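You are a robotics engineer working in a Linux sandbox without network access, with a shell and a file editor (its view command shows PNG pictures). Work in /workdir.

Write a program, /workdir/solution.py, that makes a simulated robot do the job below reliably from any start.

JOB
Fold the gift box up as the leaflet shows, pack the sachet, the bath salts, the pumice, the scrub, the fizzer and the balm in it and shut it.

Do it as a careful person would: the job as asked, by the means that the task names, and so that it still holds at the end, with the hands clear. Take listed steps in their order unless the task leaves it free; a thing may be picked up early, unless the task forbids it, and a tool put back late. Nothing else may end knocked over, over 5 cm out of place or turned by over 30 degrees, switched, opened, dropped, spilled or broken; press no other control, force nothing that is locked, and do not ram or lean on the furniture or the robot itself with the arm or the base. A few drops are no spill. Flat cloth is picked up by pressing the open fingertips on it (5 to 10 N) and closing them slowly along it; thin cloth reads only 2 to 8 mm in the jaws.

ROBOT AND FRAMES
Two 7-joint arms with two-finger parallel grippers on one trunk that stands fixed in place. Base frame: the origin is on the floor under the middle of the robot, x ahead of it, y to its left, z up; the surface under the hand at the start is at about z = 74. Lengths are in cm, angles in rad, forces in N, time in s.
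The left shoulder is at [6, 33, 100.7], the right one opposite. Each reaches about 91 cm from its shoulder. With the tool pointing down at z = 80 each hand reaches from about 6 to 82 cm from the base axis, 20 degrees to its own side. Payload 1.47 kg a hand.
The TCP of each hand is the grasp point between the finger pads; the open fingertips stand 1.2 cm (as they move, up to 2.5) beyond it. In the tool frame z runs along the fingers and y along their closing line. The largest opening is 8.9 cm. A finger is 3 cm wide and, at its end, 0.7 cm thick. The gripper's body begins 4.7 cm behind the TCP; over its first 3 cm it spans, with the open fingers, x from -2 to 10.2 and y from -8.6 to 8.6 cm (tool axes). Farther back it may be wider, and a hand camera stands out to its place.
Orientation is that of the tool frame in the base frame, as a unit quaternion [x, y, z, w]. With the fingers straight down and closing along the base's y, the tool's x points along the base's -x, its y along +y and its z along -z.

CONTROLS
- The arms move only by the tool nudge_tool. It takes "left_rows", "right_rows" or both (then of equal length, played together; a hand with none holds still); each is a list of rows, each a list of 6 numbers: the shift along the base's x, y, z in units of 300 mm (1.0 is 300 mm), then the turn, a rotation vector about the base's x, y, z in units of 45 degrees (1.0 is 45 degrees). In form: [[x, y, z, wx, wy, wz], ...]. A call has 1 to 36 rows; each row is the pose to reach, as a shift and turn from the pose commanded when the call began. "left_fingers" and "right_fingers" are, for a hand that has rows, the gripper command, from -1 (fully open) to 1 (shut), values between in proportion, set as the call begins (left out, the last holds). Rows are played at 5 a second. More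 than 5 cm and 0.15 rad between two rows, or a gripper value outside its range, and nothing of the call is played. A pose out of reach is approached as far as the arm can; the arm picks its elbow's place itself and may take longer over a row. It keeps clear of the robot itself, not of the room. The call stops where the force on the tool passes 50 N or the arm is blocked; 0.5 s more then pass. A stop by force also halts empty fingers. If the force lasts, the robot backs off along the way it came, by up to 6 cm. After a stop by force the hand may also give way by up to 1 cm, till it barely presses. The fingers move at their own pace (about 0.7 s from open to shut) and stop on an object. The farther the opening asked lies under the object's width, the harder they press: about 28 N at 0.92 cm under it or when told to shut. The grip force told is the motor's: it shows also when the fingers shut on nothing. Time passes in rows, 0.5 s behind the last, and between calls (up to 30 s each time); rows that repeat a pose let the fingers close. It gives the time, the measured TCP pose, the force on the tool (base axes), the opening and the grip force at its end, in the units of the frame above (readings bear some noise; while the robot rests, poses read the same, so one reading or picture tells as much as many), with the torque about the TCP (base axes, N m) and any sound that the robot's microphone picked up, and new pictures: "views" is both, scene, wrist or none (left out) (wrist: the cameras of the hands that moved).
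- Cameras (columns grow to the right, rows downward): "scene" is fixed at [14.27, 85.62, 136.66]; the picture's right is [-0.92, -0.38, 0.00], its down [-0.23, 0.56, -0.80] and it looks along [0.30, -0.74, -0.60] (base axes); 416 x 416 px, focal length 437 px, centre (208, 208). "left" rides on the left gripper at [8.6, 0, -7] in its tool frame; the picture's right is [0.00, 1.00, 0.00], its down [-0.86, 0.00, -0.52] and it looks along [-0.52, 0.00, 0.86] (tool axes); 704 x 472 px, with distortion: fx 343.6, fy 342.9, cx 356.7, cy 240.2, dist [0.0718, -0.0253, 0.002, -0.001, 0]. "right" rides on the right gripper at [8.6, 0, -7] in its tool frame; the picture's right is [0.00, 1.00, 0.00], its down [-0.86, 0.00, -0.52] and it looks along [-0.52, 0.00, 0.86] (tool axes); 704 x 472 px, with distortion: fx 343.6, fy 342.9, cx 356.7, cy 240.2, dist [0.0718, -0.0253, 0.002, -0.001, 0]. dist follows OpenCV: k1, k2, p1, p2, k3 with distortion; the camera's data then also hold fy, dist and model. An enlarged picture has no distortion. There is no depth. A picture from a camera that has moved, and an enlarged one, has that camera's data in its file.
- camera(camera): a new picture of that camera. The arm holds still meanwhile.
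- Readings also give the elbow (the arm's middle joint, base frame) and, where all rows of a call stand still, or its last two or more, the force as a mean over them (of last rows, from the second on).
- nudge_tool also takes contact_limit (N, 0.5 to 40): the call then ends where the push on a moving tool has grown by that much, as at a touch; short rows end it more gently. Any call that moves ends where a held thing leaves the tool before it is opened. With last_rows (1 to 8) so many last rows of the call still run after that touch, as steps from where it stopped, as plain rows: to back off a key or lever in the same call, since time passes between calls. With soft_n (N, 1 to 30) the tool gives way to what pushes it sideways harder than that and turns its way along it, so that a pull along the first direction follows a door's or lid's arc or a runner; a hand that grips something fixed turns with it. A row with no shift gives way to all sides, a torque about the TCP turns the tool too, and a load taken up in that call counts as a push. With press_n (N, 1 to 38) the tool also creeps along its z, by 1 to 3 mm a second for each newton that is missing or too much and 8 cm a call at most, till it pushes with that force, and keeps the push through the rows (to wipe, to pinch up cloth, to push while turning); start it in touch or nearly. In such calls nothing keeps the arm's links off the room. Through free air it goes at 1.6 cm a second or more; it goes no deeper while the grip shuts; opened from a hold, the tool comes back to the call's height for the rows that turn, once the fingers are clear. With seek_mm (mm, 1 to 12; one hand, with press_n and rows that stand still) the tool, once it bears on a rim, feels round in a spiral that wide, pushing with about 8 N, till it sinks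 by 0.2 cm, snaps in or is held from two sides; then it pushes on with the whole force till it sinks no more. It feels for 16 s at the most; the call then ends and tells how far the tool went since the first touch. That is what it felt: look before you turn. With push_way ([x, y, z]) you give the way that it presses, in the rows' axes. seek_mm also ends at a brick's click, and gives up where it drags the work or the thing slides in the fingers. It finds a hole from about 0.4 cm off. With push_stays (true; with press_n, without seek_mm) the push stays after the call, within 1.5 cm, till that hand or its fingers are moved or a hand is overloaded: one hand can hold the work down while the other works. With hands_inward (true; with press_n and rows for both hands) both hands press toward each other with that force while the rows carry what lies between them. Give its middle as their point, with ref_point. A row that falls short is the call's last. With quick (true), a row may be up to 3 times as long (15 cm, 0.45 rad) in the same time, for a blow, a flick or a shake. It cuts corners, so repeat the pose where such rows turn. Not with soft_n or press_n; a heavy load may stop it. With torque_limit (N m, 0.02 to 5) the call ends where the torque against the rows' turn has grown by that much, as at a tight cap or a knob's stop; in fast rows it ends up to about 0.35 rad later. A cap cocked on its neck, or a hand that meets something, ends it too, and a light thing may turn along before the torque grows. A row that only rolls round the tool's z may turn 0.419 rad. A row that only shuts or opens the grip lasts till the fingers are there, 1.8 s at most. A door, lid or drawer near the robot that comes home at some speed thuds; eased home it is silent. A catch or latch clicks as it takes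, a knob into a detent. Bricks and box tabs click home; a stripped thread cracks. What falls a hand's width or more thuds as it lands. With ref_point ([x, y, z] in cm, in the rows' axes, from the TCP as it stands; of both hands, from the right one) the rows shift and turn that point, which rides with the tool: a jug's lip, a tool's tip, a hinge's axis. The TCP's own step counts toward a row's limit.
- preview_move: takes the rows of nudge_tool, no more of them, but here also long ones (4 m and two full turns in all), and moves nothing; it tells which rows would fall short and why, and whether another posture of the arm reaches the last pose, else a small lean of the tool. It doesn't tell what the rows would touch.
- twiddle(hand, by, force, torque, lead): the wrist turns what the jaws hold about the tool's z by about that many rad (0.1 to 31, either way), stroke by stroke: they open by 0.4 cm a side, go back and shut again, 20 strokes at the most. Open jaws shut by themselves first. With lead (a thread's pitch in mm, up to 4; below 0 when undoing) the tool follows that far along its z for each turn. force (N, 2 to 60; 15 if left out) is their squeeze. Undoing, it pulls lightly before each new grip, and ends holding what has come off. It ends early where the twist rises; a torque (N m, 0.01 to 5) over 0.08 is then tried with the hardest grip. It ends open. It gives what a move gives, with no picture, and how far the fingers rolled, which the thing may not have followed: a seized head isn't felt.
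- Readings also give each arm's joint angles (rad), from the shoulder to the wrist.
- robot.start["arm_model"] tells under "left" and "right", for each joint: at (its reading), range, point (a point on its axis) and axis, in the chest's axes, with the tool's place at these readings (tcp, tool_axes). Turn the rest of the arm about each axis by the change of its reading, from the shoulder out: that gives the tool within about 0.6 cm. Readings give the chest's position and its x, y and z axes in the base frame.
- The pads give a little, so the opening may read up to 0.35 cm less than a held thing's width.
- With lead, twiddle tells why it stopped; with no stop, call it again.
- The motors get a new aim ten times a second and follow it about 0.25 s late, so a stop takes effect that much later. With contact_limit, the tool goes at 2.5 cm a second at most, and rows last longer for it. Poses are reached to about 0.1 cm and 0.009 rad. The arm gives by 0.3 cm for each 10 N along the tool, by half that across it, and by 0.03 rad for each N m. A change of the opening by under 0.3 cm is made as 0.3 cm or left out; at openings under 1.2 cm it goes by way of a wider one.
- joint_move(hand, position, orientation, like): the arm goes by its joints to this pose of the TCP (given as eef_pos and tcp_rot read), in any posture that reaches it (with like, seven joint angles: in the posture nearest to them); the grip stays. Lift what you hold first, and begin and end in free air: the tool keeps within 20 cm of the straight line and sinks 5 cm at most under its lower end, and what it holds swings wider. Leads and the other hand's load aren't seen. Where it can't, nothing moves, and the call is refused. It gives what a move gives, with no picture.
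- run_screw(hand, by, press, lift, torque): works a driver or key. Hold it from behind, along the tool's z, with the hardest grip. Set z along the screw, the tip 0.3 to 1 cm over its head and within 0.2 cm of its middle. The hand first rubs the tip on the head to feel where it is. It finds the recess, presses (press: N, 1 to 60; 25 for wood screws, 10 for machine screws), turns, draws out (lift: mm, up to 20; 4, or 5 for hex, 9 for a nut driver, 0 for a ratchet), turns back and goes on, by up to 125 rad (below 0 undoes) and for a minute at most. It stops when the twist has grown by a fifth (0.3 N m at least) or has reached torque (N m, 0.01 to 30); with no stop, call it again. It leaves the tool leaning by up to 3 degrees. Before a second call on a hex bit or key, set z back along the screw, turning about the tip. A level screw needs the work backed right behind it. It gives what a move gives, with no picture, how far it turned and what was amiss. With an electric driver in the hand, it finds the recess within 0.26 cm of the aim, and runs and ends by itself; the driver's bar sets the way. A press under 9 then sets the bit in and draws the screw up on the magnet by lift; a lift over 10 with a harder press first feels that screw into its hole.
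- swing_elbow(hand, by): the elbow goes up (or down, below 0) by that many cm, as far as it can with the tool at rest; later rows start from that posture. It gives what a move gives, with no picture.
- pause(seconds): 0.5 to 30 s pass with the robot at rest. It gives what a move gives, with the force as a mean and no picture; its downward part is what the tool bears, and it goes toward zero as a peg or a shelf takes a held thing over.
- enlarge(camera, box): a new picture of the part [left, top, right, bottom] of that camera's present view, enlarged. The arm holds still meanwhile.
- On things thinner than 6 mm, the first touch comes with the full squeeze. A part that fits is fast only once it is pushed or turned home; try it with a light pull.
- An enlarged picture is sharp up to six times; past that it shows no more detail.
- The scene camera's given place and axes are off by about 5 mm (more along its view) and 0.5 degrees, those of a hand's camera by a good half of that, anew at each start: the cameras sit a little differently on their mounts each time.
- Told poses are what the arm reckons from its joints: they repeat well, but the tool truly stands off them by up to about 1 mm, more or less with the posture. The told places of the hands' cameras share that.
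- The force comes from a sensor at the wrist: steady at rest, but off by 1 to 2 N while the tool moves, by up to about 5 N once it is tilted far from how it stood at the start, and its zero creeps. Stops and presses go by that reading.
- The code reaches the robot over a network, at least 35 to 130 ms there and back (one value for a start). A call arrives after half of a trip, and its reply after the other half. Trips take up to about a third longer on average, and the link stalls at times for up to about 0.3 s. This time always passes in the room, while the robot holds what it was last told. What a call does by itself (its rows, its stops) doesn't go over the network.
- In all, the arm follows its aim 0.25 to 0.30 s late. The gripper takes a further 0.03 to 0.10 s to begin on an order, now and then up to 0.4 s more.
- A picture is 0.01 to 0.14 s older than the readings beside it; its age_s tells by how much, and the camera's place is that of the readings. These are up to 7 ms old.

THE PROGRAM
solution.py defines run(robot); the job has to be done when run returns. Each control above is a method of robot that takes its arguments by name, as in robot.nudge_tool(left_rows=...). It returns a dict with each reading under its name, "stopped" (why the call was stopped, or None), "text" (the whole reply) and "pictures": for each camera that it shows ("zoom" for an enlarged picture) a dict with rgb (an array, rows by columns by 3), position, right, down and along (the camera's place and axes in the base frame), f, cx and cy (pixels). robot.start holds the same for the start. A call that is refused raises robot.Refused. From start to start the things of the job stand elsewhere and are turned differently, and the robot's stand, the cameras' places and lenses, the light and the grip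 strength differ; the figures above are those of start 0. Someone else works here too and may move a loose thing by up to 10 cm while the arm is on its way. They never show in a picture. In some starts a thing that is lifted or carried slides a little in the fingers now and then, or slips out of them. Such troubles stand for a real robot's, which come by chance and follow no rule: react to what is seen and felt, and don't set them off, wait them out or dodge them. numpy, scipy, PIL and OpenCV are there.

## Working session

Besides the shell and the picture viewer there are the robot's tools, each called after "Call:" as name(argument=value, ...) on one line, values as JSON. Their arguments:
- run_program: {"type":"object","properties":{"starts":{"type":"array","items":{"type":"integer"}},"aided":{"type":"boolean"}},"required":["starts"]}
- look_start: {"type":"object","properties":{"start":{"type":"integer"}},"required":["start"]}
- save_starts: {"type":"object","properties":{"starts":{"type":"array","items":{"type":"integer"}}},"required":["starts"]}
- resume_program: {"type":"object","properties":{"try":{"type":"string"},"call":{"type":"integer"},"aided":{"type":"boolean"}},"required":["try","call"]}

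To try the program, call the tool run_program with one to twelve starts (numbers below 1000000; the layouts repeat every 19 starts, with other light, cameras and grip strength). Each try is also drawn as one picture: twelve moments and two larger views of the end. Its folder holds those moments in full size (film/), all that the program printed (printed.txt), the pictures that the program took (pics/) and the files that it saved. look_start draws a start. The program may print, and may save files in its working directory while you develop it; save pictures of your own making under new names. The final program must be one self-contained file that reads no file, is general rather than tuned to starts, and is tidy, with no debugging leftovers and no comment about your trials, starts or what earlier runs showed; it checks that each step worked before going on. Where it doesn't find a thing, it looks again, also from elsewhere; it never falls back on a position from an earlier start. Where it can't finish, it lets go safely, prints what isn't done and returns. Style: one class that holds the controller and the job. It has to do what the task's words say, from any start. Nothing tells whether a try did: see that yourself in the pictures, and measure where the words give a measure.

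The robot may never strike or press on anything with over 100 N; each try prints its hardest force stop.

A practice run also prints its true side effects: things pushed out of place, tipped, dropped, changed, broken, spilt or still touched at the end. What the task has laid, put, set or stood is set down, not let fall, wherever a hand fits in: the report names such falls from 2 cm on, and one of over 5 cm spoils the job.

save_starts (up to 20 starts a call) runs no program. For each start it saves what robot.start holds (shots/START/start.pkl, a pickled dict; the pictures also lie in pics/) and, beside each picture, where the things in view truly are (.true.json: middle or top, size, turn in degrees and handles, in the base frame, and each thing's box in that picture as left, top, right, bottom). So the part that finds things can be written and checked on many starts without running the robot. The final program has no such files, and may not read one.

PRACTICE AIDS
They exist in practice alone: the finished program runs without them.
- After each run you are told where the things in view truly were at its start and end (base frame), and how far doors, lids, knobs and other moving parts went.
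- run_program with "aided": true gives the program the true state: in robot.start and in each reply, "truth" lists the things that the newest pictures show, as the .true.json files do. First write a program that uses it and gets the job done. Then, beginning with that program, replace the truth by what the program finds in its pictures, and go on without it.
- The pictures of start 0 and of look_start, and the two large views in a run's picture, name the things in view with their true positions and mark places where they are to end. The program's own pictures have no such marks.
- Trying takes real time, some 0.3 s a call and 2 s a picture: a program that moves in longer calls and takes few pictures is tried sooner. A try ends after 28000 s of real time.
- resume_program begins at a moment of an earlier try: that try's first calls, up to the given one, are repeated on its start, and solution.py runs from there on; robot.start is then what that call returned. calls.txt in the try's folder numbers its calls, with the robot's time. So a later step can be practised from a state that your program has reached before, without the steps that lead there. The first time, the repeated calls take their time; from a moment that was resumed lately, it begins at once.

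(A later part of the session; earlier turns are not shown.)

```bash
cd /workdir && ls runs/047_start18 runs/035_start18; for r in 030 031 032 033 034 035; do echo "== $r"; cut -c1-150 runs/${r}_start18/printed.txt | tail -60; done | head -230
```

```text
runs/035_start18:
calls.txt
film
film.png
pics
printed.txt
solution.py

runs/047_start18:
calls.txt
film
film.png
pics
printed.txt
solution.py
== 030
 213   ANG lbe:92 lfe:91 rbe:91 rfe:91 [39.5, 22.6, 74.1] 2.0 0
before 214   ANG lbe:92 lfe:91 ls:72 rbe:91 rfe:91 rs:72 [39.6, 22.6, 74.1] 2.0 0
   edge r [  0.1  -18.13   0.03] [-1.3 -9.   6.1] 8.93
   up r [  0.14 -17.93   1.23] [  0.1 -11.3   0.6] 8.93
   lift r [  0.21 -15.16   4.53] [-0.6 -8.3  7.4] 8.93
lifted 229   ANG iw:6 lbe:92 lfe:91 ls:72 rbe:91 rfe:91 rs:72 wt:17 [39.8, 23.0, 74.1] 2.0 0
9.751012317279793 11.929133269151892
   40 r [ -0.06 -16.01   4.73] [-0.2 -2.2 -0.2] 4.2
 233   ANG fw:16 iw:15 lbe:92 lfe:91 ls:72 rbe:91 rfe:91 rs:72 wt:34 [39.8, 23.0, 74.1] 2.0 0
   70 r [ -0.06 -11.8    7.64] [-0.2 -1.9  0.1] 4.2
 236   ANG fw:46 iw:15 lbe:92 lfe:91 ls:72 rbe:91 rfe:91 rs:72 wt:35 [39.8, 23.0, 74.1] 2.0 0
   100 r [-0.03 -6.81  8.09] [-0.1 -1.7  0.7] 4.2
 238   ANG fw:83 iw:13 lbe:92 lfe:91 ls:72 rbe:91 rfe:91 rs:72 wt:31 [39.8, 23.0, 74.1] 2.0 0
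   over r [-0.05 -6.31  8.35] [-0.  -1.   0.6] 4.2
 239   ANG fw:86 iw:13 lbe:92 lfe:91 ls:72 rbe:91 rfe:91 rs:72 wt:29 [39.8, 23.0, 74.1] 2.0 0
   over r [-0.03 -4.47  7.54] [-0.6 -0.5  3.6] 4.23
 241   ANG fw:94 iw:15 lbe:92 lfe:106 ls:73 rbe:91 rfe:91 rs:73 wt:34 [39.8, 23.0, 74.1] 2.0 0
   over r [-0.05 -3.43  6.2 ] [-0.2  2.2  9.5] 4.37
 243   ANG fw:94 iw:22 lbe:92 lfe:115 ls:76 rbe:91 rfe:91 rs:76 wt:47 [39.8, 23.0, 74.1] 2.0 0
   down r [-0.01 -3.75  5.41] [-0.1  4.5 11.2] 4.45
 244   ANG fw:93 iw:27 lbe:92 lfe:118 ls:80 rbe:91 rfe:91 rs:80 wt:53 [39.8, 23.0, 74.1] 2.0 0
   down r [-0.02 -3.56  5.21] [-2.9  1.5 22.2] 4.45
 246   ANG fw:93 iw:28 lbe:92 lfe:118 ls:81 rbe:91 rfe:91 rs:81 wt:54 [39.8, 23.0, 74.1] 2.0 0
SHORT right 2.29 0.01 [0.677, 0.661, 0.36, 1.63, -0.278, 0.89, 1.107]
   down r [ 0.15 -3.85  4.54] [-6.6 -4.9 36.2] 4.73
 248   ANG fw:93 iw:26 lbe:92 lfe:123 ls:81 rbe:91 rfe:91 rs:81 wt:56 [39.8, 23.0, 74.1] 2.0 0
   down r [ 0.25 -4.64  0.92] [-1.8 -6.3 26.1] 4.76
 251   ANG fw:91 iw:31 lbe:92 lfe:108 ls:85 rbe:91 rfe:91 rs:85 wt:61 [39.8, 23.0, 74.1] 2.0 0
   pinch r [ 0.25 -6.82  0.83] [-0.1 -1.4 22.3] 4.68
 252   ANG fw:89 iw:30 lbe:92 lfe:106 ls:86 rbe:91 rfe:91 rs:85 wt:64 [39.8, 23.0, 74.1] 2.0 0
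[]
   pinch r [ 0.24 -7.37  0.42] [ 1.4  1.8 18.1] 4.73
 254   ANG fw:81 iw:30 lbe:92 lfe:93 ls:91 rbe:91 rfe:91 rs:91 wt:84 [39.8, 23.0, 74.1] 2.0 0
[]
   pinch r [ 0.21 -7.44  0.43] [ 3.1  5.9 13.4] 4.56
 256   ANG fw:81 iw:29 lbe:92 lfe:89 ls:91 rbe:91 rfe:91 rs:91 wt:85 [39.8, 23.0, 74.1] 2.0 0
[]
   pinch r [ 0.21 -7.46  0.43] [ 4.9  9.5 12.2] 4.56
 257   ANG fw:80 iw:29 lbe:92 lfe:89 ls:91 rbe:91 rfe:91 rs:91 wt:85 [39.8, 23.0, 74.1] 2.0 0
[]
 257   ANG fw:80 iw:29 lbe:92 lfe:89 ls:91 rbe:91 rfe:91 rs:91 wt:85 [39.8, 23.0, 74.1] 2.0 0
== 031
 0   ANG [42.1, 22.1, 74.1] 5.0 0
jmove left [ 0.42 -0.61  0.    2.71 -0.    1.04  2.08] 0.0 -> [0.4, -0.609, 0.019, 2.71, 0.016, 1.038, 2.065] None
jmove right [ 0.75  0.39  0.    1.89  1.    0.65 -1.67] 0.0 -> [0.773, 0.396, -0.031, 1.881, 1.012, 0.663, -1.677] None
   hold r [ 5.33 -2.72  1.25] [-5.4 -7.8 25.6] 0.0
before 16   ANG [42.4, 22.5, 74.1] 5.0 0
   edge l [-14.17  -3.     0.03] [-9.7 -1.2  6.8] 8.93
   lift l [-11.26  -2.77   4.26] [-9.2  4.7  8.4] 8.93
lifted 29   ANG ls:30 [42.9, 22.7, 74.1] 5.0 0
   130 l [-7.3  -3.01  3.46] [-2.7 -0.7  2.7] 0.0
   top l [-6.11 -3.04  2.25] [-7.3  1.8 14.5] 0.0
   top l [-6.03 -3.02  2.09] [-4.   1.4  9.5] 0.0
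held 45   ANG lbe:-45 lfe:-45 ls:150 [43.0, 22.8, 74.1] 5.0 0
folded 48   ANG lbe:-22 lfe:-22 ls:89 [43.0, 22.8, 74.1] 5.0 0
   drag r [ 0.65 -3.53  1.27] [ 6.  -0.4  9.9] 0.0
drag 56   ANG lbe:-22 lfe:-22 ls:89 [39.3, 22.3, 74.2] 2.0 0
   hold r [-3.95 -2.78  1.24] [-4.4 -9.1 27.1] 0.0
before 67   ANG lbe:-22 lfe:-22 ls:89 [39.4, 22.5, 74.1] 2.0 0
   edge l [14.42 -3.04  0.  ] [ 7.3 -0.   4.3] 8.93
   lift l [11.74 -3.03  4.3 ] [8.9 1.8 7.8] 8.93
SHORT left 0.51 0.0 [0.398, 0.283, -0.131, 2.136, 0.068, 0.778, 1.827]
lifted 79   ANG lbe:-22 lfe:-22 ls:89 rs:31 [39.4, 22.5, 74.1] 2.0 0
   130 l [ 7.49 -3.05  3.38] [2.7 0.8 2.9] 0.0
   top l [ 6.62 -3.07  2.41] [ 2.7  1.5 12.7] 0.0
   top l [ 6.52 -3.08  2.24] [ 2.5  2.3 10.9] 0.0
held 96   ANG lbe:-22 lfe:-22 ls:89 rbe:-27 rfe:-27 rs:146 [39.5, 22.6, 74.1] 2.0 0
folded 98   ANG lbe:-22 lfe:-22 ls:89 rbe:-27 rfe:-12 rs:79 [39.5, 22.6, 74.1] 2.0 0
   hold r [ 0.12 -5.87  1.25] [-1.3 -4.5 13.1] 0.0
   ear l [6.66 4.85 2.64] [-0.3  0.5  0.1] 0.0
held 122   ANG fw:0 lbe:-22 lfe:-22 ls:89 rbe:153 rfe:-12 rs:77 [39.2, 22.3, 74.1] 4.0 0
ear 124   ANG fw:0 lbe:-22 lfe:-22 ls:89 rbe:91 rfe:-12 rs:77 [39.2, 22.3, 74.1] 4.0 0
   ear l [-6.6   4.91  2.59] [ 0.6  0.4 -0.1] 0.0
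held 139   ANG fw:0 lbe:154 lfe:-22 ls:80 rbe:91 rfe:-12 rs:77 [39.4, 22.4, 74.1] 3.0 0
ear 142   ANG fw:0 lbe:91 lfe:-22 ls:80 rbe:91 rfe:-12 rs:77 [39.4, 22.4, 74.1] 3.0 0
   hold r [  5.15 -16.92   1.43] [-1.8 -3.7 13.3] 0.0
   ear l [-6.21 -5.68  2.66] [-1.5 -1.3 -1.1] 0.0
held 164   ANG fw:-1 lbe:91 lfe:45 ls:92 rbe:91 rfe:-10 rs:86 wt:0 [44.9, 24.3, 74.2] -12.0 0
ear 166   ANG fw:0 lbe:91 lfe:29 ls:89 rbe:91 rfe:-10 rs:86 [50.2, 23.8, 74.2] -26.0 0
   hold r [ -4.97 -16.85   1.43] [ 1.1 -4.6 12.9] 0.0
   ear l [ 6.14 -5.53  2.59] [ 0.1 -0.3 -0.3] 0.0
held 191   ANG bw:0 fw:0 iw:0 lbe:91 lfe:29 ls:89 rbe:91 rfe:143 rs:82 wt:0 [50.0, 23.6, 74.2] -26.0 0
ear 194   ANG bw:0 fw:0 iw:0 lbe:91 lfe:29 ls:89 rbe:91 rfe:85 rs:82 wt:0 [50.0, 23.6, 74.2] -26.0 0
 196   ANG bw:0 fw:0 iw:0 lbe:91 lfe:29 ls:89 rbe:91 rfe:85 rs:82 wt:0 [50.0, 23.6, 74.2] -26.0 0
SHORT right 0.92 0.27 [2.19, 0.744, -1.531, 2.084, 0.846, 1.033, 0.497]
   hold l [0.01 4.03 0.32] [-2.5 -0.7  7.8] 0.0
   hold l [0.05 4.09 0.28] [-8.4 -3.6 23.4] 0.0
before 210   ANG fw:0 iw:0 lbe:91 lfe:29 ls:89 rbe:91 rfe:85 rs:82 wt:0 [50.2, 23.6, 74.1] -26.0 0
   edge r [  0.19 -18.02   0.06] [-0.  -9.1  4.9] 8.93
   up r [  0.26 -17.63   1.19] [  0.6 -11.1   0.8] 8.93
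   lift r [  0.32 -14.98   4.55] [ 0.4 -7.8  7.4] 8.93
lifted 224   ANG iw:12 lbe:91 lfe:29 ls:87 rbe:91 rfe:85 rs:82 wt:12 [50.6, 24.0, 74.1] -26.0 0
== 032
 142   ANG fw:0 lbe:91 lfe:-22 rfe:-12 rs:77 [39.4, 22.4, 74.1] 3.0 0
   hold l [0.18 3.   0.5 ] [-5.6  1.3 24.3] 6.33
 154   ANG fw:0 lbe:91 lfe:-22 ls:80 rbe:91 rfe:-12 rs:77 [39.4, 22.4, 74.1] 3.0 0
   ear r [-5.89 -5.68  2.65] [0.1 0.2 0.4] 0.0
ear 170   ANG lbe:91 lfe:82 ls:84 rbe:91 rfe:-12 rs:77 [39.5, 22.3, 74.1] 3.0 0
   ear r [ 6.01 -5.56  2.64] [-0.3 -0.   0.2] 0.0
ear 186   ANG lbe:91 lfe:82 ls:84 rbe:91 rfe:80 rs:82 [39.5, 22.3, 74.1] 3.0 0
   seat r [ 5.79 -7.78  4.67] [0.2 0.2 1.9] 0.0
seat 190   ANG lbe:91 lfe:82 ls:84 rbe:91 rfe:80 rs:87 [39.5, 22.3, 74.1] 3.0 0
   seat r [-5.83 -7.81  4.66] [-2.  -0.4  4.3] 0.0
seat 195   ANG lbe:91 lfe:82 ls:89 rbe:91 rfe:80 rs:87 [39.5, 22.3, 74.1] 3.0 0
before 198   ANG lbe:91 lfe:82 ls:89 rbe:91 rfe:80 rs:87 [39.5, 22.3, 74.1] 3.0 0
   edge r [  0.17 -18.15   0.05] [-1.6 -7.4  6.1] 8.93
   up r [  0.16 -17.97   1.15] [  0.1 -11.3   0.9] 8.93
   lift r [  0.25 -15.26   4.55] [-0.6 -7.7  8. ] 8.93
lifted 213   ANG iw:13 lbe:91 lfe:82 ls:89 rbe:91 rfe:80 rs:87 wt:11 [39.6, 22.5, 74.1] 3.0 0
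== 033
 213   ANG iw:13 lbe:91 lfe:82 ls:89 rbe:91 rfe:80 rlw:0 rs:87 wt:11 [39.6, 22.5, 74.1] 3.0 0
 213   ANG iw:13 lbe:91 lfe:82 ls:89 rbe:91 rfe:80 rlw:0 rs:87 wt:11 [39.6, 22.5, 74.1] 3.0 0
9.721122427416594 12.390413569548937
   100 r [-0.04 -6.71  7.99] [-0.  -1.2  1.3] 4.12
 219   ANG fw:83 iw:24 lbe:91 lfe:88 ls:85 rbe:91 rfe:88 rlw:0 rs:82 wt:23 [39.6, 22.5, 74.1] 3.0 0
   over r [ 0.09 -4.79  7.33] [ 1.1 -0.8  3.2] 4.17
 221   ANG fw:90 iw:29 lbe:91 lfe:91 ls:85 rbe:91 rfe:92 rlw:0 rs:82 wt:28 [39.6, 22.5, 74.1] 3.0 0
   over r [ 0.09 -4.    5.7 ] [0.5 0.4 4.8] 4.2
 223   ANG fw:90 iw:37 lbe:91 lfe:92 ls:85 rbe:91 rfe:95 rlw:0 rs:82 wt:48 [39.6, 22.5, 74.1] 3.0 0
   down r [ 0.07 -4.32  4.93] [-1.1 -1.3  7.8] 4.2
 225   ANG fw:90 iw:38 lbe:91 lfe:93 ls:85 rbe:91 rfe:96 rlw:0 rs:84 wt:58 [39.6, 22.5, 74.1] 3.0 0
   down r [ 0.11 -4.36  3.73] [0.6 0.8 4.5] 4.23
 226   ANG fw:90 iw:38 lbe:91 lfe:94 ls:87 rbe:91 rfe:94 rlw:0 rs:87 wt:77 [39.6, 22.5, 74.1] 3.0 0
   down r [ 0.1  -4.33  2.7 ] [0.6 1.2 4.6] 4.28
 228   ANG fw:90 iw:38 lbe:91 lfe:92 ls:89 rbe:91 rfe:92 rlw:0 rs:89 wt:92 [39.6, 22.5, 74.1] 3.0 0
   down r [ 0.13 -4.26  1.89] [1.4 2.2 5.5] 4.37
 230   ANG fw:90 iw:43 lbe:91 lfe:91 ls:90 rbe:91 rfe:91 rlw:0 rs:90 wt:97 [39.6, 22.5, 74.1] 3.0 0
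   pinch r [ 0.09 -6.67  1.66] [ 0.3 -1.7  5.3] 3.19
 231   ANG fw:90 iw:48 lbe:91 lfe:90 ls:90 rbe:91 rfe:89 rlw:0 rs:90 wt:96 [39.6, 22.5, 74.1] 3.0 0
[]
   pinch r [ 0.07 -7.15  1.51] [2.  2.4 1.4] 2.35
 233   ANG fw:89 iw:60 lbe:91 lfe:89 ls:90 rbe:91 rfe:89 rlw:0 rs:90 wt:97 [39.6, 22.5, 74.1] 3.0 0
[]
   pinch r [ 0.05 -7.31  1.53] [ 3.   5.3 -0.5] 2.13
 235   ANG fw:88 iw:70 lbe:91 lfe:89 ls:90 rbe:91 rfe:89 rlw:0 rs:90 wt:90 [39.6, 22.5, 74.1] 3.0 0
[]
   pinch r [ 0.06 -7.39  1.5 ] [2.7 5.3 0.6] 1.99
 236   ANG fw:88 iw:77 lbe:91 lfe:89 ls:90 rbe:91 rfe:89 rlw:0 rs:90 wt:86 [39.6, 22.4, 74.1] 3.0 0
[]
SHORT right 0.54 0.02 [1.023, 0.494, -0.086, 1.698, 0.045, 0.948, 0.871]
 240   ANG fw:51 iw:40 lbe:91 lfe:87 ls:89 rbe:91 rfe:84 rlw:0 rs:86 wt:55 [39.6, 22.4, 74.1] 3.0 0
== 034
 230   ANG fw:90 iw:43 lbe:91 lfe:91 ls:90 rbe:91 rfe:91 rs:90 wt:97 [39.6, 22.5, 74.1] 3.0 0
   down r [-0.   -6.54  0.65] [0.8 4.7 5.8] 4.4
   pinch r [-0.03 -6.63  0.83] [0.7 4.4 7. ] 3.95
19.1 []
 233   ANG fw:88 iw:62 lbe:91 lfe:89 ls:90 rbe:91 rfe:89 rs:90 wt:96 [39.6, 22.5, 74.1] 3.0 0
   pinch r [-0.   -7.25  1.42] [-1.9  1.4 16.4] 2.21
27.6 []
 235   ANG fw:88 iw:67 lbe:91 lfe:89 ls:90 rbe:91 rfe:89 rs:90 wt:93 [39.6, 22.5, 74.1] 3.0 0
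   pinch r [ 0.01 -7.35  1.41] [-0.6  4.1 15.3] 1.96
27.6 []
 237   ANG fw:88 iw:79 lbe:91 lfe:89 ls:90 rbe:91 rfe:89 rs:90 wt:85 [39.6, 22.5, 74.1] 3.0 0
   pinch r [-0.   -7.52  1.42] [ 1.2  8.  13.4] 1.68
27.4 []
 239   ANG fw:88 iw:92 lbe:91 lfe:89 ls:90 rbe:91 rfe:89 rs:90 wt:77 [39.7, 22.5, 74.1] 3.0 0
   pinch r [-0.09 -7.86  1.37] [-0.1 10.1 13.1] 0.95
27.6 []
 241   ANG fw:89 iw:109 lbe:91 lfe:89 ls:90 rbe:91 rfe:89 rs:90 wt:70 [39.7, 22.5, 74.1] 3.0 0
SHORT right 1.64 0.02 [1.009, 0.49, -0.082, 1.731, 0.049, 0.934, 0.853]
 244   ANG bw:0 fw:89 iw:100 lbe:91 lfe:89 ls:90 l:0 rbe:91 rfe:89 rs:90 wt:78 [39.7, 22.4, 74.1] 3.0 0
== 035
 244   ANG bw:0 fw:89 iw:100 lbe:91 ls:90 l:0 rbe:91 rlw:0 rs:90 wt:78 [39.7, 22.4, 74.1] 3.0 0
SOUND heard click, click
   press r [ 0.03 -7.5   5.17] [-1.9 -1.8  6.9] 0.0
['heard: click, click']
 249   ANG bw:0 fw:90 iw:97 lbe:91 ls:90 l:0 rbe:91 rlw:0 rs:90 wt:81 [39.7, 22.4, 74.1] 3.0 0
   press r [ 0.03 -7.48  5.12] [-4.4 -4.8 14.6] 0.0
[]
 251   ANG bw:0 fw:90 iw:94 lbe:91 ls:90 l:0 rbe:91 rlw:0 rs:90 wt:85 [39.7, 22.4, 74.1] 3.0 0
   press r [ 0.11 -7.33  5.03] [-8.4 -9.7 27.9] 0.0
[]
 253   ANG bw:0 fw:90 iw:85 lbe:91 ls:90 l:0 rbe:91 rlw:0 rs:90 wt:93 [39.7, 22.4, 74.1] 3.0 0
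 255   ANG bw:0 fw:89 iw:85 lbe:91 ls:90 l:0 rbe:91 rlw:0 rs:90 wt:93 [39.7, 22.4, 74.1] 3.0 0
 256   ANG bw:0 fw:89 iw:85 lbe:91 ls:90 l:0 rbe:91 rlw:0 rs:90 wt:93 [39.7, 22.4, 74.2] 3.0 0
 256   ANG bw:0 fw:89 iw:85 lbe:91 ls:90 l:0 rbe:91 rlw:0 rs:90 wt:93 [39.7, 22.4, 74.2] 3.0 0
```

View /workdir/runs/047_start18/film.png

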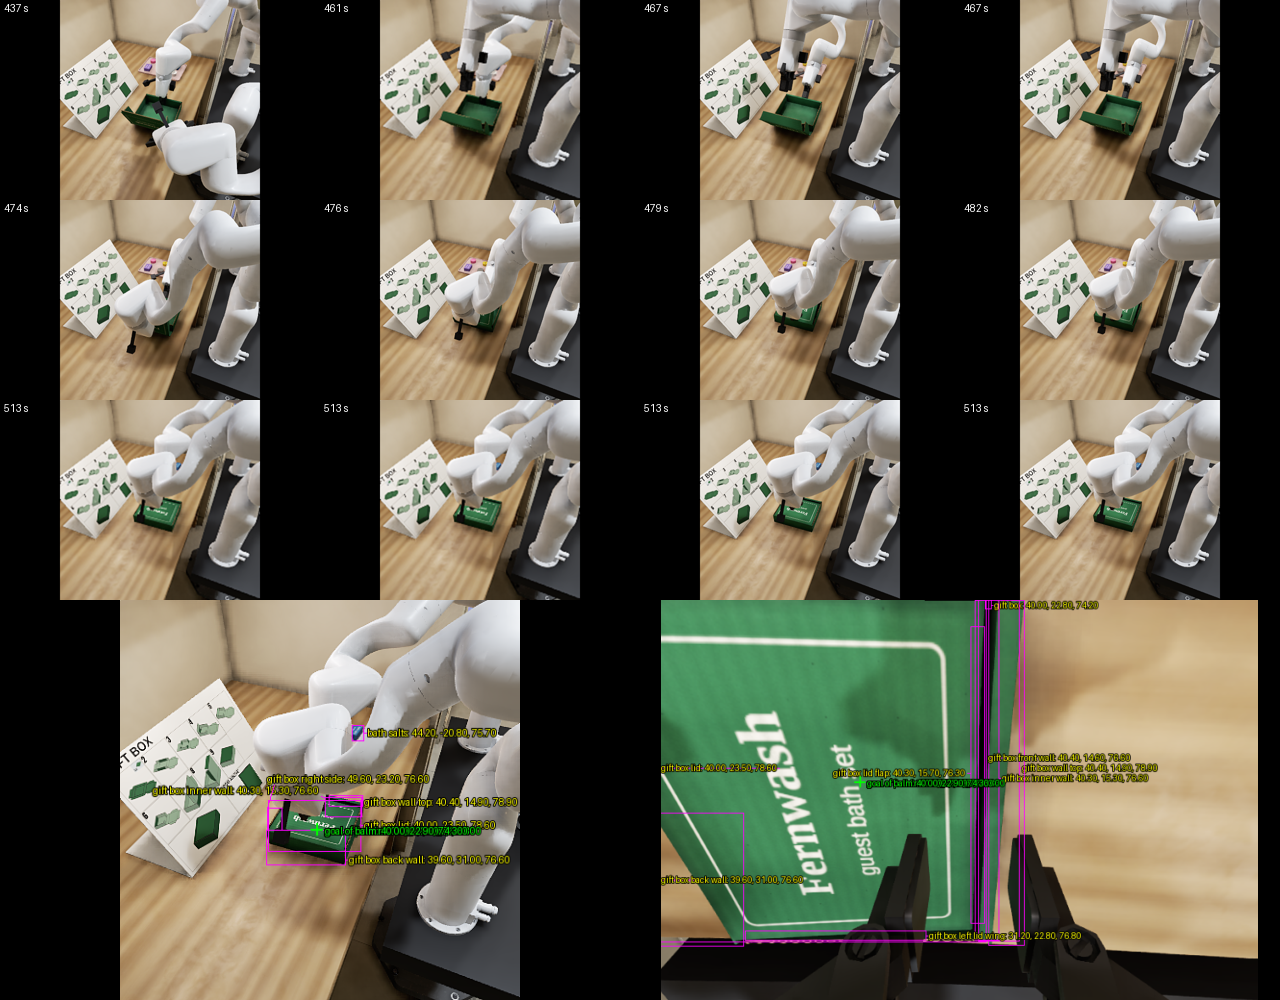

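```bash
cd /workdir && for r in 031 032 034 035 036 037 038 039 040 041 045; do echo "== $r"; sed -n '/^def run/,$p' runs/${r}_start18/solution.py | cut -c1-220; done; for r in 036 037 038 039 040 045 047; do echo "== $r"; cut -c1-130 runs/${r}_start18/printed.txt | sed -E 's/(lbe|rbe|lfe|rfe|iw|wt|ls|rs):-?[0-9]+ //g'; done
```

```text
== 031
def run(robot):
    s=Job(robot); s.locate('scene')
    s.move(lf=8.89,rf=0)
    jmove(s,'left',s.at((-10,0,16),s.ori(90)))
    jmove(s,'right',s.at((4,-6,14),s.ori(90,40,-90)))
    s.hold('right',5,-3)
    s.wall(-1)
    s.travel('left',s.at((-8,18,16),s.ori(90)))
    p,R=s.cmd['right']
    s.go('right',(p,R),hold=5,press_n=10,push_way=[0,0,-1]); s.sync('right'); p,R=s.cmd['right']
    s.go('right',(p+s.Rb@A(-4,0,0),R),step=0.5,hold=1,press_n=10,push_way=[0,0,-1]); s.say('right','drag'); s.unhold('right'); s.locate(tag='drag')
    s.travel('left',s.at((11,16,14),s.ori(90)))
    s.hold('right',-4,-3)
    s.wall(1)
    s.unhold('right')
    s.travel('left',s.at((11,16,14),s.ori(90)))
    s.hold('right',0,-6,force=15)
    s.ear(1,1,top=150); s.ear(-1,1,top=150)
    s.unhold('right')
    s.hold('right',5,-17,force=15,lean=50)
    s.ear(-1,-1,top=140)
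    s.travel('left',s.at((-5,5,14),s.ori(90)))
    s.unhold('right')
    s.hold('right',-5,-17,force=15,lean=50)
    s.ear(1,-1,top=140)
    s.unhold('right')
    s.locate('scene')
    s.travel('right',s.at((0,-22,14),s.ori(0)))
    s.hold2('left',0,4,s.ori(0,15,90))
    s.catch('right',-90,13.3,5.05,0,0,0.9,60)
== 032
def run(robot):
    s=Job(robot); s.locate('left')
    s.unhold('right')
    s.travel('right',s.at((0,-22,14),s.ori(0)))
    s.hold3('left',0,3,s.ori(90,15,90))
    s.locate('left')
    s.ear2(-1,-1,'right',s.ori(-45,0),top=140)
    s.ear2(1,-1,'right',s.ori(-45,0),top=140)
    s.seat(1,'right',s.ori(-60)); s.seat(-1,'right',s.ori(-60))
    s.catch('right',-90,13.3,5.05,0,0,0.9,60)
== 034
def run(robot):
    s=Job(robot); s.locate('right'); h='right'; R=s.ori(0)
    def snd(): print(s.last['right_gripper_force'],[l for l in s.last['text'].split('\n') if 'ound' in l or 'lick' in l or 'hear' in l])
    s.go(h,s.at((0,-6.8,0.6),R,(0,0,tipz(4.2))),hold=2); s.say(h,'down',(0,0,tipz(4.2)))
    for op2,y in ((3.0,-7),(0,-7.5),(0,-7.9),(0,-8.3),(0,-8.7)):
        s.go(h,s.at((0,y,0.6),R,(0,0,tipz(max(op2,1.5)))),f=op2,hold=5); s.say(h,'pinch'); snd(); s.locate(h)
        if s.last['right_opening']<1.3: break
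    s.sync(h); s.go(h,s.cmd[h],f=3,hold=3); s.up(h,12); s.locate(h)
== 035
def run(robot):
    s=Job(robot); s.locate('right'); h='right'; R=s.ori(0)
    def snd(): print([l for l in s.last['text'].split('\n') if not l.startswith(('left','right','chest','time'))])
    s.go(h,s.at((0,-7.6,6.5),R),f=0,hold=2); s.go(h,s.at((0,-7.6,5.4),R),hold=2)
    for F in (8,16,30):
        s.go(h,s.cmd[h],hold=6,press_n=F,push_way=[0,0,-1]); s.say(h,'press'); snd(); s.locate(h); s.sync(h)
    s.unhold(h); s.locate(h); s.unhold('left'); s.locate('left'); s.locate('scene')
== 036
def run(robot):
    s=Job(robot); s.locate('left')
    s.travel('left',s.at((0,30,14),s.ori(0)))
    s.pinchfront()
    s.catch('left',90,28.3,4.0,0,0,0.7,60)
    s.back()
    s.wing(1)
    s.wing(-1)
    s.locate('scene')
== 037
def run(robot):
    s=Job(robot); s.locate('left')
    s.travel('left',s.at((0,30,14),s.ori(0)))
    s.hold3('right',0,1,s.ori(90,27,-90),force=30)
    s.catch('left',90,28.3,4.0,0,0,0.8,55)
    s.back()
    s.unhold('right'); s.pinchfront()
    pose=s.upright(s.ang('back wall')); s.wait(6)
    R=s.ori(0,45,90)
    s.go('left',[s.at((0,16,4.2),R),s.at((0,27,10),R),s.at((0,27,28),s.ori(0,15,90))],hold=1); s.locate('left','back')
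    s.wing(1)
    s.wing(-1)
    s.flap()
    s.locate('scene')
== 038
def run(robot):
    s=Job(robot); s.locate('left'); s.locate('scene')
    s.go('right',s.cmd['right'],f=3,hold=2); s.up('right',12)
    R=s.ori(0,55,-90)
    s.go('right',[s.at((0,-13,10),R),s.at((0,-10,4),R),s.at((0,-8.75,3.8),R)],f=0,hold=1)
    pose=s.upright(30)
    for lean in (20,0,-10,-20,-30):
        s.go('left',pose(93,lean,3.9),hold=1); s.say('left',lean); s.say('right',''); s.locate('right'); s.locate('scene')
== 039
def run(robot):
    s=Job(robot); s.locate('scene'); s.locate('left')
    s.crease(1); s.crease(-1); s.locate('scene')
== 040
def run(robot):
    s=Job(robot); s.locate('scene'); s.locate('left')
    s.crease(1); s.crease(-1,last=((14,1.6),(8,0.6))); s.locate('scene')
== 041
def run(robot):
    s=Job(robot); s.locate('scene'); s.locate('left')
    s.flap(); s.locate('scene'); s.creaseflap(); s.locate('scene')
== 045
def run(robot):
    s=Job(robot); s.truth['gift box back wall']={'now':44}; s.truth['gift box lid']={'now':22}; s.locate('scene')
    s.flap(); s.up('left',30); s.locate('left'); s.shut()
== 036
 256   ANG bw:0 fw:89 l:0 rlw:0 [39.7, 22.4, 74.2] 3.0 0
   pinch r [ 0.01 -7.75  2.03] [ 0.3 -0.1  0.5] 0.95
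before 265   ANG fw:89 rlw:0 [39.7, 22.5, 74.2] 3.0 0
   edge l [ 0.1  31.94  0.04] [-0.8  6.4  5.5] 8.93
   edge l [ 0.11 31.77  0.02] [-0.4  9.2  4.9] 8.93
   up l [ 0.08 31.45  1.39] [ 0.6 10.1  0.2] 8.93
   lift l [ 0.03 29.06  3.12] [ 0.2  0.  -0.3] 8.88
lifted 281   ANG fw:89 lff:15 rlw:0 [39.6, 22.4, 74.2] 3.0 0
   30 l [-0.01 23.38 16.47] [0.5 1.1 0. ] 0.0
 286   ANG bw:13 fw:89 l:40 lff:26 rlw:0 [39.6, 22.4, 74.2] 3.0 0
   50 l [-0.05 12.09 18.23] [ 0.3  0.6 -0.4] 0.0
 288   ANG bw:13 fw:90 l:78 lff:20 rlw:0 [39.6, 22.4, 74.3] 3.0 1
   low l [-0.01 11.01  4.08] [0.4 1.3 1.5] 0.0
 290   ANG bw:1 fw:89 l:118 lff:17 rlw:0 [39.7, 22.4, 74.2] 3.0 0
   up l [0.06 8.9  4.24] [0.7 6.5 3.7] 0.0
 299   ANG bw:6 fw:90 l:132 lff:17 [39.8, 22.2, 74.2] 3.0 0
back 303   ANG fw:89 l:73 lff:17 [39.7, 22.4, 74.2] 3.0 0
   grip l [11.86 16.17 10.81] [ 0.1  0.1 -1.1] 0.28
   100 l [ 8.67 13.52 11.57] [ 0.5 -0.4 -0.6] 0.31
[0.02, -0.01, 0.11] [1.52, -0.932, -1.386, 2.337, -1.061, 1.253, -0.977]
 314   ANG bw:0 fw:89 l:73 lff:17 rlw:99 [39.6, 22.4, 74.2] 3.0 0
   135 l [ 7.23 14.32 11.44] [2.9 0.8 0.5] 0.31
[0.04, 0.19, 0.47] [1.285, -1.152, -1.304, 2.548, -1.271, 1.169, -1.51]
 316   ANG fw:89 l:73 lff:-20 rlw:134 [39.6, 22.4, 74.2] 3.0 0
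 325   ANG fw:89 l:73 lff:-20 rlw:134 [39.6, 22.4, 74.2] 3.0 0
wing 330   ANG bw:0 fw:89 l:73 lff:-2 rlw:79 [39.7, 22.4, 74.2] 3.0 0
   grip l [-11.94  16.08  10.81] [0.7 0.5 0.4] 0.28
   100 l [-8.78 13.55 11.58] [-0.8  0.2 -0.7] 0.31
[-0.02, 0.06, -0.11] [0.799, -0.939, -0.826, 2.817, -0.716, 1.255, 2.334]
 342   ANG bw:0 fw:89 llw:99 l:73 lff:-2 rlw:79 [39.7, 22.4, 74.2] 3.0 0
   135 l [-7.33 14.23 11.36] [-1.7 -0.4  0.3] 0.31
[-0.01, -0.09, -0.42] [0.852, -0.654, -0.948, 2.637, -0.489, 1.23, 2.67]
 344   ANG bw:0 fw:89 llw:133 l:73 lff:-19 rlw:79 [39.7, 22.4, 74.2] 3.0 0
 353   ANG bw:0 fw:89 llw:133 l:73 lff:-19 rlw:79 [39.7, 22.4, 74.2] 3.0 0
wing 358   ANG bw:0 fw:89 llw:79 l:73 lff:-2 rlw:79 [39.7, 22.4, 74.2] 3.0 0
 358   ANG bw:0 fw:89 llw:79 l:73 lff:-2 rlw:79 [39.7, 22.4, 74.2] 3.0 0
== 037
 256   ANG bw:0 fw:89 l:0 rlw:0 [39.7, 22.4, 74.2] 3.0 0
   hold r [0.19 1.19 0.89] [-3.8 -9.5 26.4] 6.36
before 269   ANG fw:89 rlw:0 [39.8, 22.6, 74.1] 3.0 0
   edge l [ 0.04 32.2   0.02] [-0.3 12.2  4.4] 8.93
   up l [ 0.04 32.14  1.34] [ 1.  16.2  0.5] 8.93
   lift l [ 0.03 30.75  3.07] [-1.6 12.2  8.4] 8.93
lifted 283   ANG fw:89 lff:23 rlw:0 [39.8, 22.6, 74.1] 3.0 0
   raised l [-0.07 21.3  16.07] [-0.5  1.4  0.3] 8.88
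 289   ANG bw:11 fw:89 l:46 lff:33 rlw:0 [39.8, 22.6, 74.1] 3.0 0
   grip l [-0.08 19.72 16.37] [ 0.6 -1.5 -3.7] 0.28
 291   ANG bw:18 fw:89 l:44 lff:26 rlw:0 [39.8, 22.7, 74.1] 3.0 0
   pull l [-0.02  3.99 20.39] [-3.  10.5  0. ] 0.31
 300   ANG bw:79 fw:89 l:30 lff:-18 rlw:0 [39.9, 22.8, 74.1] 3.0 0
SHORT left 0.32 0.01 [0.939, -0.867, -1.009, 2.457, -0.717, 1.321, 0.401]
pulled 305   ANG bw:37 fw:89 l:22 lff:3 rlw:0 [39.9, 23.0, 74.1] 3.0 0
   pinch r [-0.03 -7.84  1.99] [ 0.1 -0.   0.3] 0.95
   behind l [ 0.07 11.46  2.47] [1.3 0.8 0.1] 0.0
   up l [0.1  8.12 4.17] [ 1.2  2.8 -0.2] 0.0
 320   ANG bw:90 fw:90 l:24 lff:3 rlw:0 [39.8, 22.9, 74.2] 3.0 1
back 330   ANG bw:44 fw:89 l:24 lff:3 rlw:0 [39.8, 23.0, 74.2] 3.0 0
   grip l [11.96 15.72 14.09] [ 0.3 -0.5 -0.7] 0.28
   100 l [ 8.8  13.22 15.05] [-0.3 -0.4 -0.5] 0.31
[-0.14, 0.12, 0.07] [1.52, -1.161, -1.276, 2.279, -1.096, 1.443, -0.97]
 340   ANG bw:42 fw:89 l:26 lff:3 rlw:99 [39.8, 23.0, 74.2] 3.0 0
   135 l [ 7.33 13.94 14.83] [ 0.7 -0.1  0.1] 0.31
[-0.12, 0.28, 0.26] [1.318, -1.377, -1.22, 2.484, -1.251, 1.363, -1.539]
 342   ANG bw:43 fw:89 l:25 lff:-16 rlw:133 [39.8, 23.0, 74.2] 3.0 0
 351   ANG bw:43 fw:89 l:25 lff:-16 rlw:133 [39.9, 23.0, 74.2] 3.0 0
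wing 356   ANG bw:43 fw:89 l:24 lff:-3 rlw:79 [39.8, 23.0, 74.2] 3.0 0
   grip l [-11.83  15.96  13.96] [0.6 0.2 0.5] 0.28
   100 l [-8.64 13.52 14.98] [-1.6  0.7  0.2] 0.31
[0.05, -0.02, -0.08] [0.246, -0.74, -0.377, 2.77, -0.232, 1.155, 1.859]
 368   ANG bw:44 fw:89 llw:100 l:23 lff:-3 rlw:79 [39.9, 23.0, 74.2] 3.0 0
   135 l [-7.25 14.27 14.7 ] [-2.6  1.1  0.5] 0.31
[0.1, -0.02, -0.38] [0.169, -0.429, -0.372, 2.571, -0.052, 1.241, 2.224]
 370   ANG bw:43 fw:89 llw:134 l:24 lff:-22 rlw:79 [39.9, 23.0, 74.2] 3.0 0
 379   ANG bw:43 fw:89 llw:134 l:24 lff:-22 rlw:79 [39.9, 23.0, 74.2] 3.0 0
wing 384   ANG bw:44 fw:89 llw:79 l:23 lff:-3 rlw:79 [39.8, 23.0, 74.2] 3.0 0
   grip l [ 0.14 18.16 19.36] [ 0.4  0.1 -0.3] 0.28
   flap l [ 0.16 25.4  10.3 ] [-0.6 -2.7  0. ] 0.31
 399   ANG bw:14 fw:89 llw:79 l:14 lff:93 rlw:79 [39.8, 23.1, 74.2] 3.0 0
flap 404   ANG bw:30 fw:89 llw:79 l:20 lff:53 rlw:79 [39.8, 23.0, 74.2] 3.0 0
 404   ANG bw:30 fw:89 llw:79 l:20 lff:53 rlw:79 [39.8, 23.0, 74.2] 3.0 0
== 038
 404   ANG bw:30 fw:89 llw:79 l:20 lff:53 rlw:79 [39.8, 23.0, 74.2] 3.0 0
 404   ANG bw:30 fw:89 llw:79 l:20 lff:53 rlw:79 [39.8, 23.0, 74.2] 3.0 0
   behind l [ 0.07 11.68  1.94] [ 1.2  0.4 -0.4] 0.0
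   up l [0.09 8.05 4.04] [ 1.1  2.8 -0.4] 0.0
 417   ANG bw:90 fw:89 llw:79 l:25 lff:53 rlw:79 [39.8, 22.8, 74.3] 3.0 1
   20 l [0.14 8.89 3.84] [ 0.5  5.6 -0.4] 0.0
    r [ 0.05 -8.82  3.82] [ 2.8 -5.4 -0.4] 0.0
 419   ANG bw:90 fw:90 llw:79 l:25 lff:53 rlw:79 [39.9, 22.5, 74.3] 3.0 1
 419   ANG bw:90 fw:90 llw:79 l:25 lff:53 rlw:79 [39.9, 22.5, 74.3] 3.0 1
   0 l [0.09 9.13 4.04] [-0.5 11.5 -0.2] 0.0
    r [ 0.1  -8.85  3.81] [  2.4 -11.1   1.7] 0.0
 420   ANG bw:90 fw:90 llw:79 l:35 lff:53 rlw:79 [40.0, 22.1, 74.2] 3.0 0
 420   ANG bw:90 fw:90 llw:79 l:35 lff:53 rlw:79 [40.0, 22.1, 74.2] 3.0 0
   -10 l [0.27 9.43 4.39] [-0.9 19.9 10.1] 0.0
    r [ 0.11 -8.75  3.82] [  2.  -15.9   3.4] 0.0
 422   ANG bw:91 fw:90 llw:78 l:40 lff:53 rlw:78 [40.2, 21.8, 74.2] 3.0 0
 422   ANG bw:91 fw:90 llw:78 l:40 lff:53 rlw:78 [40.2, 21.8, 74.2] 3.0 0
Traceback (most recent call last):
  File "solution.py", line 394, in run
    s.go('left',pose(93,lean,3.9),hold=1); s.say('left',lean); s.say('right',''); s.locate('right'); s.locate('scene')
    ~~~~^^^^^^^^^^^^^^^^^^^^^^^^^^^^^^^^^
  File "solution.py", line 71, in go
    return s.move(**{h:w, h[0]+'f':f},**kw)
           ~~~~~~^^^^^^^^^^^^^^^^^^^^^^^^^^
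  File "solution.py", line 60, in move
    if 'contact_limit' not in a or 'changed by' not in r['stopped']: raise RuntimeError(r['stopped'])
                                                                     ^^^^^^^^^^^^^^^^^^^^^^^^^^^^^^^^
RuntimeError: stopped in row 3 (left hand): the force on the tool passed its limit at 56 N (the readings are from after the stop);
== 039
 384   ANG bw:44 fw:89 llw:79 lff:-3 [39.8, 23.0, 74.2] 3.0 0
 384   ANG bw:44 fw:89 llw:79 l:23 lff:-3 [39.8, 23.0, 74.2] 3.0 0
   in l [ 9.37 15.09 14.09] [ 0.8 -0.1 -0.9] 7.31
   (42, 4.0) l [ 9.35 15.66 14.43] [ 0.7  0.1 -0.8] 4.0
 391   ANG bw:44 fw:89 llw:79 l:23 lff:-3 rlw:79 [39.8, 23.0, 74.2] 3.0 0
   (33, 3.2) l [ 9.04 15.65 14.54] [ 2.  -0.1 -1.5] 3.25
 392   ANG bw:44 fw:89 llw:79 l:23 lff:-3 rlw:90 [39.7, 23.0, 74.2] 4.0 0
   (22, 2.4) l [ 8.84 15.67 14.57] [ 3.9  0.1 -0.7] 2.27
 394   ANG bw:44 fw:89 llw:79 l:23 lff:-3 rlw:109 [39.4, 23.0, 74.2] 5.0 0
   (10, 1.2) l [ 8.65 15.93 14.53] [ 5.   0.2 -0.7] 1.32
 395   ANG bw:43 fw:89 llw:79 l:25 lff:-3 rlw:137 [39.2, 23.1, 74.2] 6.0 0
 404   ANG bw:43 fw:89 llw:79 l:25 lff:-3 rlw:137 [39.2, 23.1, 74.2] 6.0 0
creased 409   ANG bw:45 fw:89 llw:79 l:24 lff:-3 rlw:82 [39.8, 23.0, 74.2] 3.0
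   in l [-9.44 14.74 14.23] [1.  0.3 0.6] 7.31
   (42, 4.0) l [-9.36 15.29 14.59] [0.9 0.4 0.4] 4.0
 416   ANG bw:44 fw:89 llw:80 l:23 lff:-3 rlw:82 [39.8, 23.0, 74.2] 3.0 0
   (33, 3.2) l [-9.09 15.34 14.65] [-0.7  0.5  0.8] 3.25
 418   ANG bw:46 fw:89 llw:90 l:24 lff:-3 rlw:82 [39.9, 23.0, 74.2] 2.0 0
   (22, 2.4) l [-8.87 15.28 14.71] [-2.4  0.6  1.1] 2.35
 419   ANG bw:45 fw:89 llw:109 l:24 lff:-3 rlw:82 [40.2, 23.0, 74.2] 1.0 0
   (10, 1.2) l [-8.6  15.56 14.63] [-4.2  0.8  2. ] 1.32
 421   ANG bw:45 fw:89 llw:138 l:25 lff:-3 rlw:82 [40.5, 22.9, 74.2] 0.0 0
 429   ANG bw:45 fw:89 llw:138 l:25 lff:-3 rlw:82 [40.5, 22.9, 74.2] 0.0 0
creased 434   ANG bw:45 fw:89 llw:82 l:24 lff:-3 rlw:82 [39.8, 23.0, 74.2] 3.0
 434   ANG bw:45 fw:89 llw:82 l:24 lff:-3 rlw:82 [39.8, 23.0, 74.2] 3.0 0
== 040
 384   ANG bw:44 fw:89 llw:79 lff:-3 [39.8, 23.0, 74.2] 3.0 0
 384   ANG bw:44 fw:89 llw:79 l:23 lff:-3 [39.8, 23.0, 74.2] 3.0 0
   in l [ 9.48 15.09 14.04] [ 0.8  0.1 -0.9] 7.31
   (10, 1.2) l [ 8.53 15.8  14.46] [ 3.4  0.5 -0.3] 1.32
 396   ANG bw:44 fw:89 llw:79 l:24 lff:-3 rlw:135 [39.5, 23.0, 74.2] 5.0 0
   (5, 0.6) l [ 8.52 15.97 14.38] [ 4.5  0.1 -0.7] 0.48
 398   ANG bw:43 fw:89 llw:79 l:25 lff:-3 rlw:172 [39.2, 23.1, 74.2] 6.0 0
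 407   ANG bw:43 fw:89 llw:79 l:25 lff:-3 rlw:172 [39.2, 23.1, 74.2] 6.0 0
creased 411   ANG bw:43 fw:89 llw:79 l:23 lff:-3 rlw:102 [39.8, 23.0, 74.2] 3.
   in l [-9.5  15.33 13.91] [1.3 0.6 0.9] 7.36
   (14, 1.6) l [-8.67 16.11 14.27] [-2.6  1.3  2.2] 1.68
 423   ANG bw:43 fw:89 llw:122 l:24 lff:-3 rlw:102 [40.1, 23.0, 74.2] 1.0 0
   (8, 0.6) l [-8.54 16.37 14.15] [-3.3  1.2  1.6] 0.48
 424   ANG bw:43 fw:89 llw:172 l:25 lff:-3 rlw:102 [40.4, 22.9, 74.2] 0.0 0
 433   ANG bw:43 fw:89 llw:172 l:25 lff:-3 rlw:102 [40.4, 22.9, 74.2] 0.0 0
creased 437   ANG bw:43 fw:89 llw:102 l:22 lff:-3 rlw:102 [39.8, 23.0, 74.2] 3
 437   ANG bw:43 fw:89 llw:102 l:22 lff:-3 rlw:102 [39.8, 23.0, 74.2] 3.0 0
== 045
 438   ANG bw:44 fw:89 llw:102 l:22 lff:-3 [39.8, 23.0, 74.2] 3.0 0
   grip l [-0.03 18.81 19.51] [ 0.9  0.1 -0. ] 0.31
   flap l [ 0.06 23.89 11.62] [-1.2 -1.2  0.6] 0.31
 455   ANG bw:18 fw:89 llw:102 l:15 lff:103 rlw:102 [39.8, 23.0, 74.2] 3.0 0
 455   ANG bw:18 fw:89 llw:102 l:15 lff:103 rlw:102 [39.8, 23.0, 74.2] 3.0 0
flap 460   ANG bw:34 fw:89 llw:102 l:23 lff:54 rlw:102 [39.8, 23.0, 74.2] 3.0 
 461   ANG bw:34 fw:89 llw:102 l:23 lff:54 rlw:102 [39.8, 23.0, 74.2] 3.0 0
   14 l [-0.04 14.04  2.84] [0.9 1.1 0.1] 4.4
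 473   ANG bw:58 fw:89 llw:102 l:28 lff:54 rlw:102 [39.8, 22.8, 74.2] 3.0 0
 473   ANG bw:58 fw:89 llw:102 l:28 lff:54 rlw:102 [39.8, 22.8, 74.1] 3.0 0
   12 l [ 0.01 12.07  2.87] [0.7 1.5 0.8] 4.4
 475   ANG bw:76 fw:89 llw:102 l:31 lff:54 rlw:102 [39.8, 22.8, 74.1] 3.0 0
 475   ANG bw:76 fw:89 llw:102 l:31 lff:54 rlw:102 [39.8, 22.8, 74.1] 3.0 0
   11 l [-0.04 11.04  2.93] [ 1.2  1.6 -0.1] 4.37
 477   ANG bw:85 fw:89 llw:102 l:31 lff:54 rlw:102 [39.8, 22.8, 74.2] 3.0 0
 477   ANG bw:85 fw:89 llw:102 l:31 lff:54 rlw:102 [39.8, 22.8, 74.2] 3.0 0
   10 l [-0.   10.09  2.91] [1.1 2.3 0.7] 4.4
 478   ANG bw:90 fw:89 llw:102 l:36 lff:54 rlw:102 [39.8, 22.8, 74.1] 3.0 0
 478   ANG bw:90 fw:89 llw:102 l:36 lff:54 rlw:102 [39.8, 22.8, 74.1] 3.0 0
   9 l [0.01 9.13 2.98] [0.6 3.  3.5] 4.48
 479   ANG bw:90 fw:90 llw:102 l:46 lff:54 rlw:102 [39.9, 22.7, 74.1] 3.0 0
 479   ANG bw:90 fw:90 llw:102 l:46 lff:54 rlw:102 [39.9, 22.7, 74.1] 3.0 0
   8.3 l [-0.04  8.48  3.01] [-1.6  3.1  4.3] 4.56
 481   ANG bw:90 fw:90 llw:102 l:53 lff:54 rlw:102 [39.9, 22.6, 74.1] 3.0 0
 481   ANG bw:90 fw:90 llw:102 l:53 lff:54 rlw:102 [39.9, 22.6, 74.1] 3.0 0
== 047
 467   ANG bw:34 fw:89 l:23 lff:54 [39.8, 23.0, 74.1] 3.0 0
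 474   ANG bw:28 fw:89 llw:102 l:44 lff:79 rlw:102 [39.8, 22.8, 74.2] 3.0 0
   9 l [-0.01  9.09  6.3 ] [0.8 1.6 1. ] 0.0
 476   ANG bw:74 fw:89 llw:102 l:32 lff:79 rlw:102 [39.8, 22.8, 74.1] 3.0 0
   6 l [0.09 5.88 6.4 ] [-0.1  4.3  1.3] 0.0
 479   ANG bw:90 fw:90 llw:102 l:56 lff:59 rlw:102 [39.9, 22.5, 74.1] 3.0 0
 479   ANG bw:90 fw:90 llw:102 l:56 lff:59 rlw:102 [39.9, 22.5, 74.1] 3.0 0
   p l [0.03 6.07 6.02] [0.  0.9 5.7] 0.0
   p l [0.05 6.08 5.99] [-3.6  0.1 15.6] 0.0
 482   ANG bw:90 fw:90 llw:102 l:67 lff:59 rlw:102 [39.9, 22.7, 74.2] 3.0 0
 482   ANG bw:90 fw:90 llw:102 l:67 lff:59 rlw:102 [39.9, 22.7, 74.2] 3.0 0
 486   ANG bw:90 fw:89 llw:102 l:68 lff:59 rlw:102 [39.9, 22.7, 74.1] 3.0 0
   (160, -0.5) r [ 0.01 -7.32  9.66] [1.  0.2 0.2] 3.39
 488   ANG bw:90 fw:89 llw:102 l:68 lff:59 rlw:102 [39.9, 22.7, 74.1] 3.0 0
   (160, -2.8) r [-0.01 -5.23  8.89] [ 1.  -3.3  0.6] 3.44
 490   ANG bw:88 fw:89 llw:102 l:70 lff:91 rlw:102 [39.9, 22.7, 74.1] 3.0 0
   (164, -2.8) r [ 0.04 -5.44  7.88] [ 1.4 -2.6  0.9] 3.44
 491   ANG bw:89 fw:89 llw:102 l:74 lff:93 rlw:102 [39.9, 22.7, 74.1] 3.0 0
   (168, -2.8) r [ 0.06 -5.58  6.94] [ 3.  -1.9  0.4] 3.44
 492   ANG bw:89 fw:89 llw:102 l:78 lff:95 rlw:102 [39.9, 22.7, 74.1] 3.0 0
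 495   ANG bw:89 fw:89 llw:102 l:78 lff:95 rlw:102 [40.0, 22.7, 74.1] 3.0 0
   down r [-0.05 -6.61  5.21] [-0.1  0.7  0.6] 3.39
 497   ANG bw:89 fw:89 llw:102 l:90 lff:89 rlw:102 [40.0, 22.7, 74.1] 3.0 0
   press r [ 0.07 -6.46  4.52] [-2.4 -3.2  8.5] 3.56
 499   ANG bw:89 fw:90 llw:102 l:93 lff:86 rlw:102 [40.0, 22.7, 74.1] 3.0 0
 501   ANG bw:89 fw:90 llw:102 l:93 lff:86 rlw:102 [40.0, 22.7, 74.1] 3.0 0
 502   ANG bw:87 fw:89 llw:102 l:94 lff:84 rlw:102 [40.0, 22.8, 74.2] 3.0 0
 513   ANG bw:87 fw:89 llw:102 l:94 lff:84 rlw:102 [40.0, 22.8, 74.2] 3.0 0
 513   ANG bw:87 fw:89 llw:102 l:94 lff:84 rlw:102 [40.0, 22.8, 74.2] 3.0 0
```

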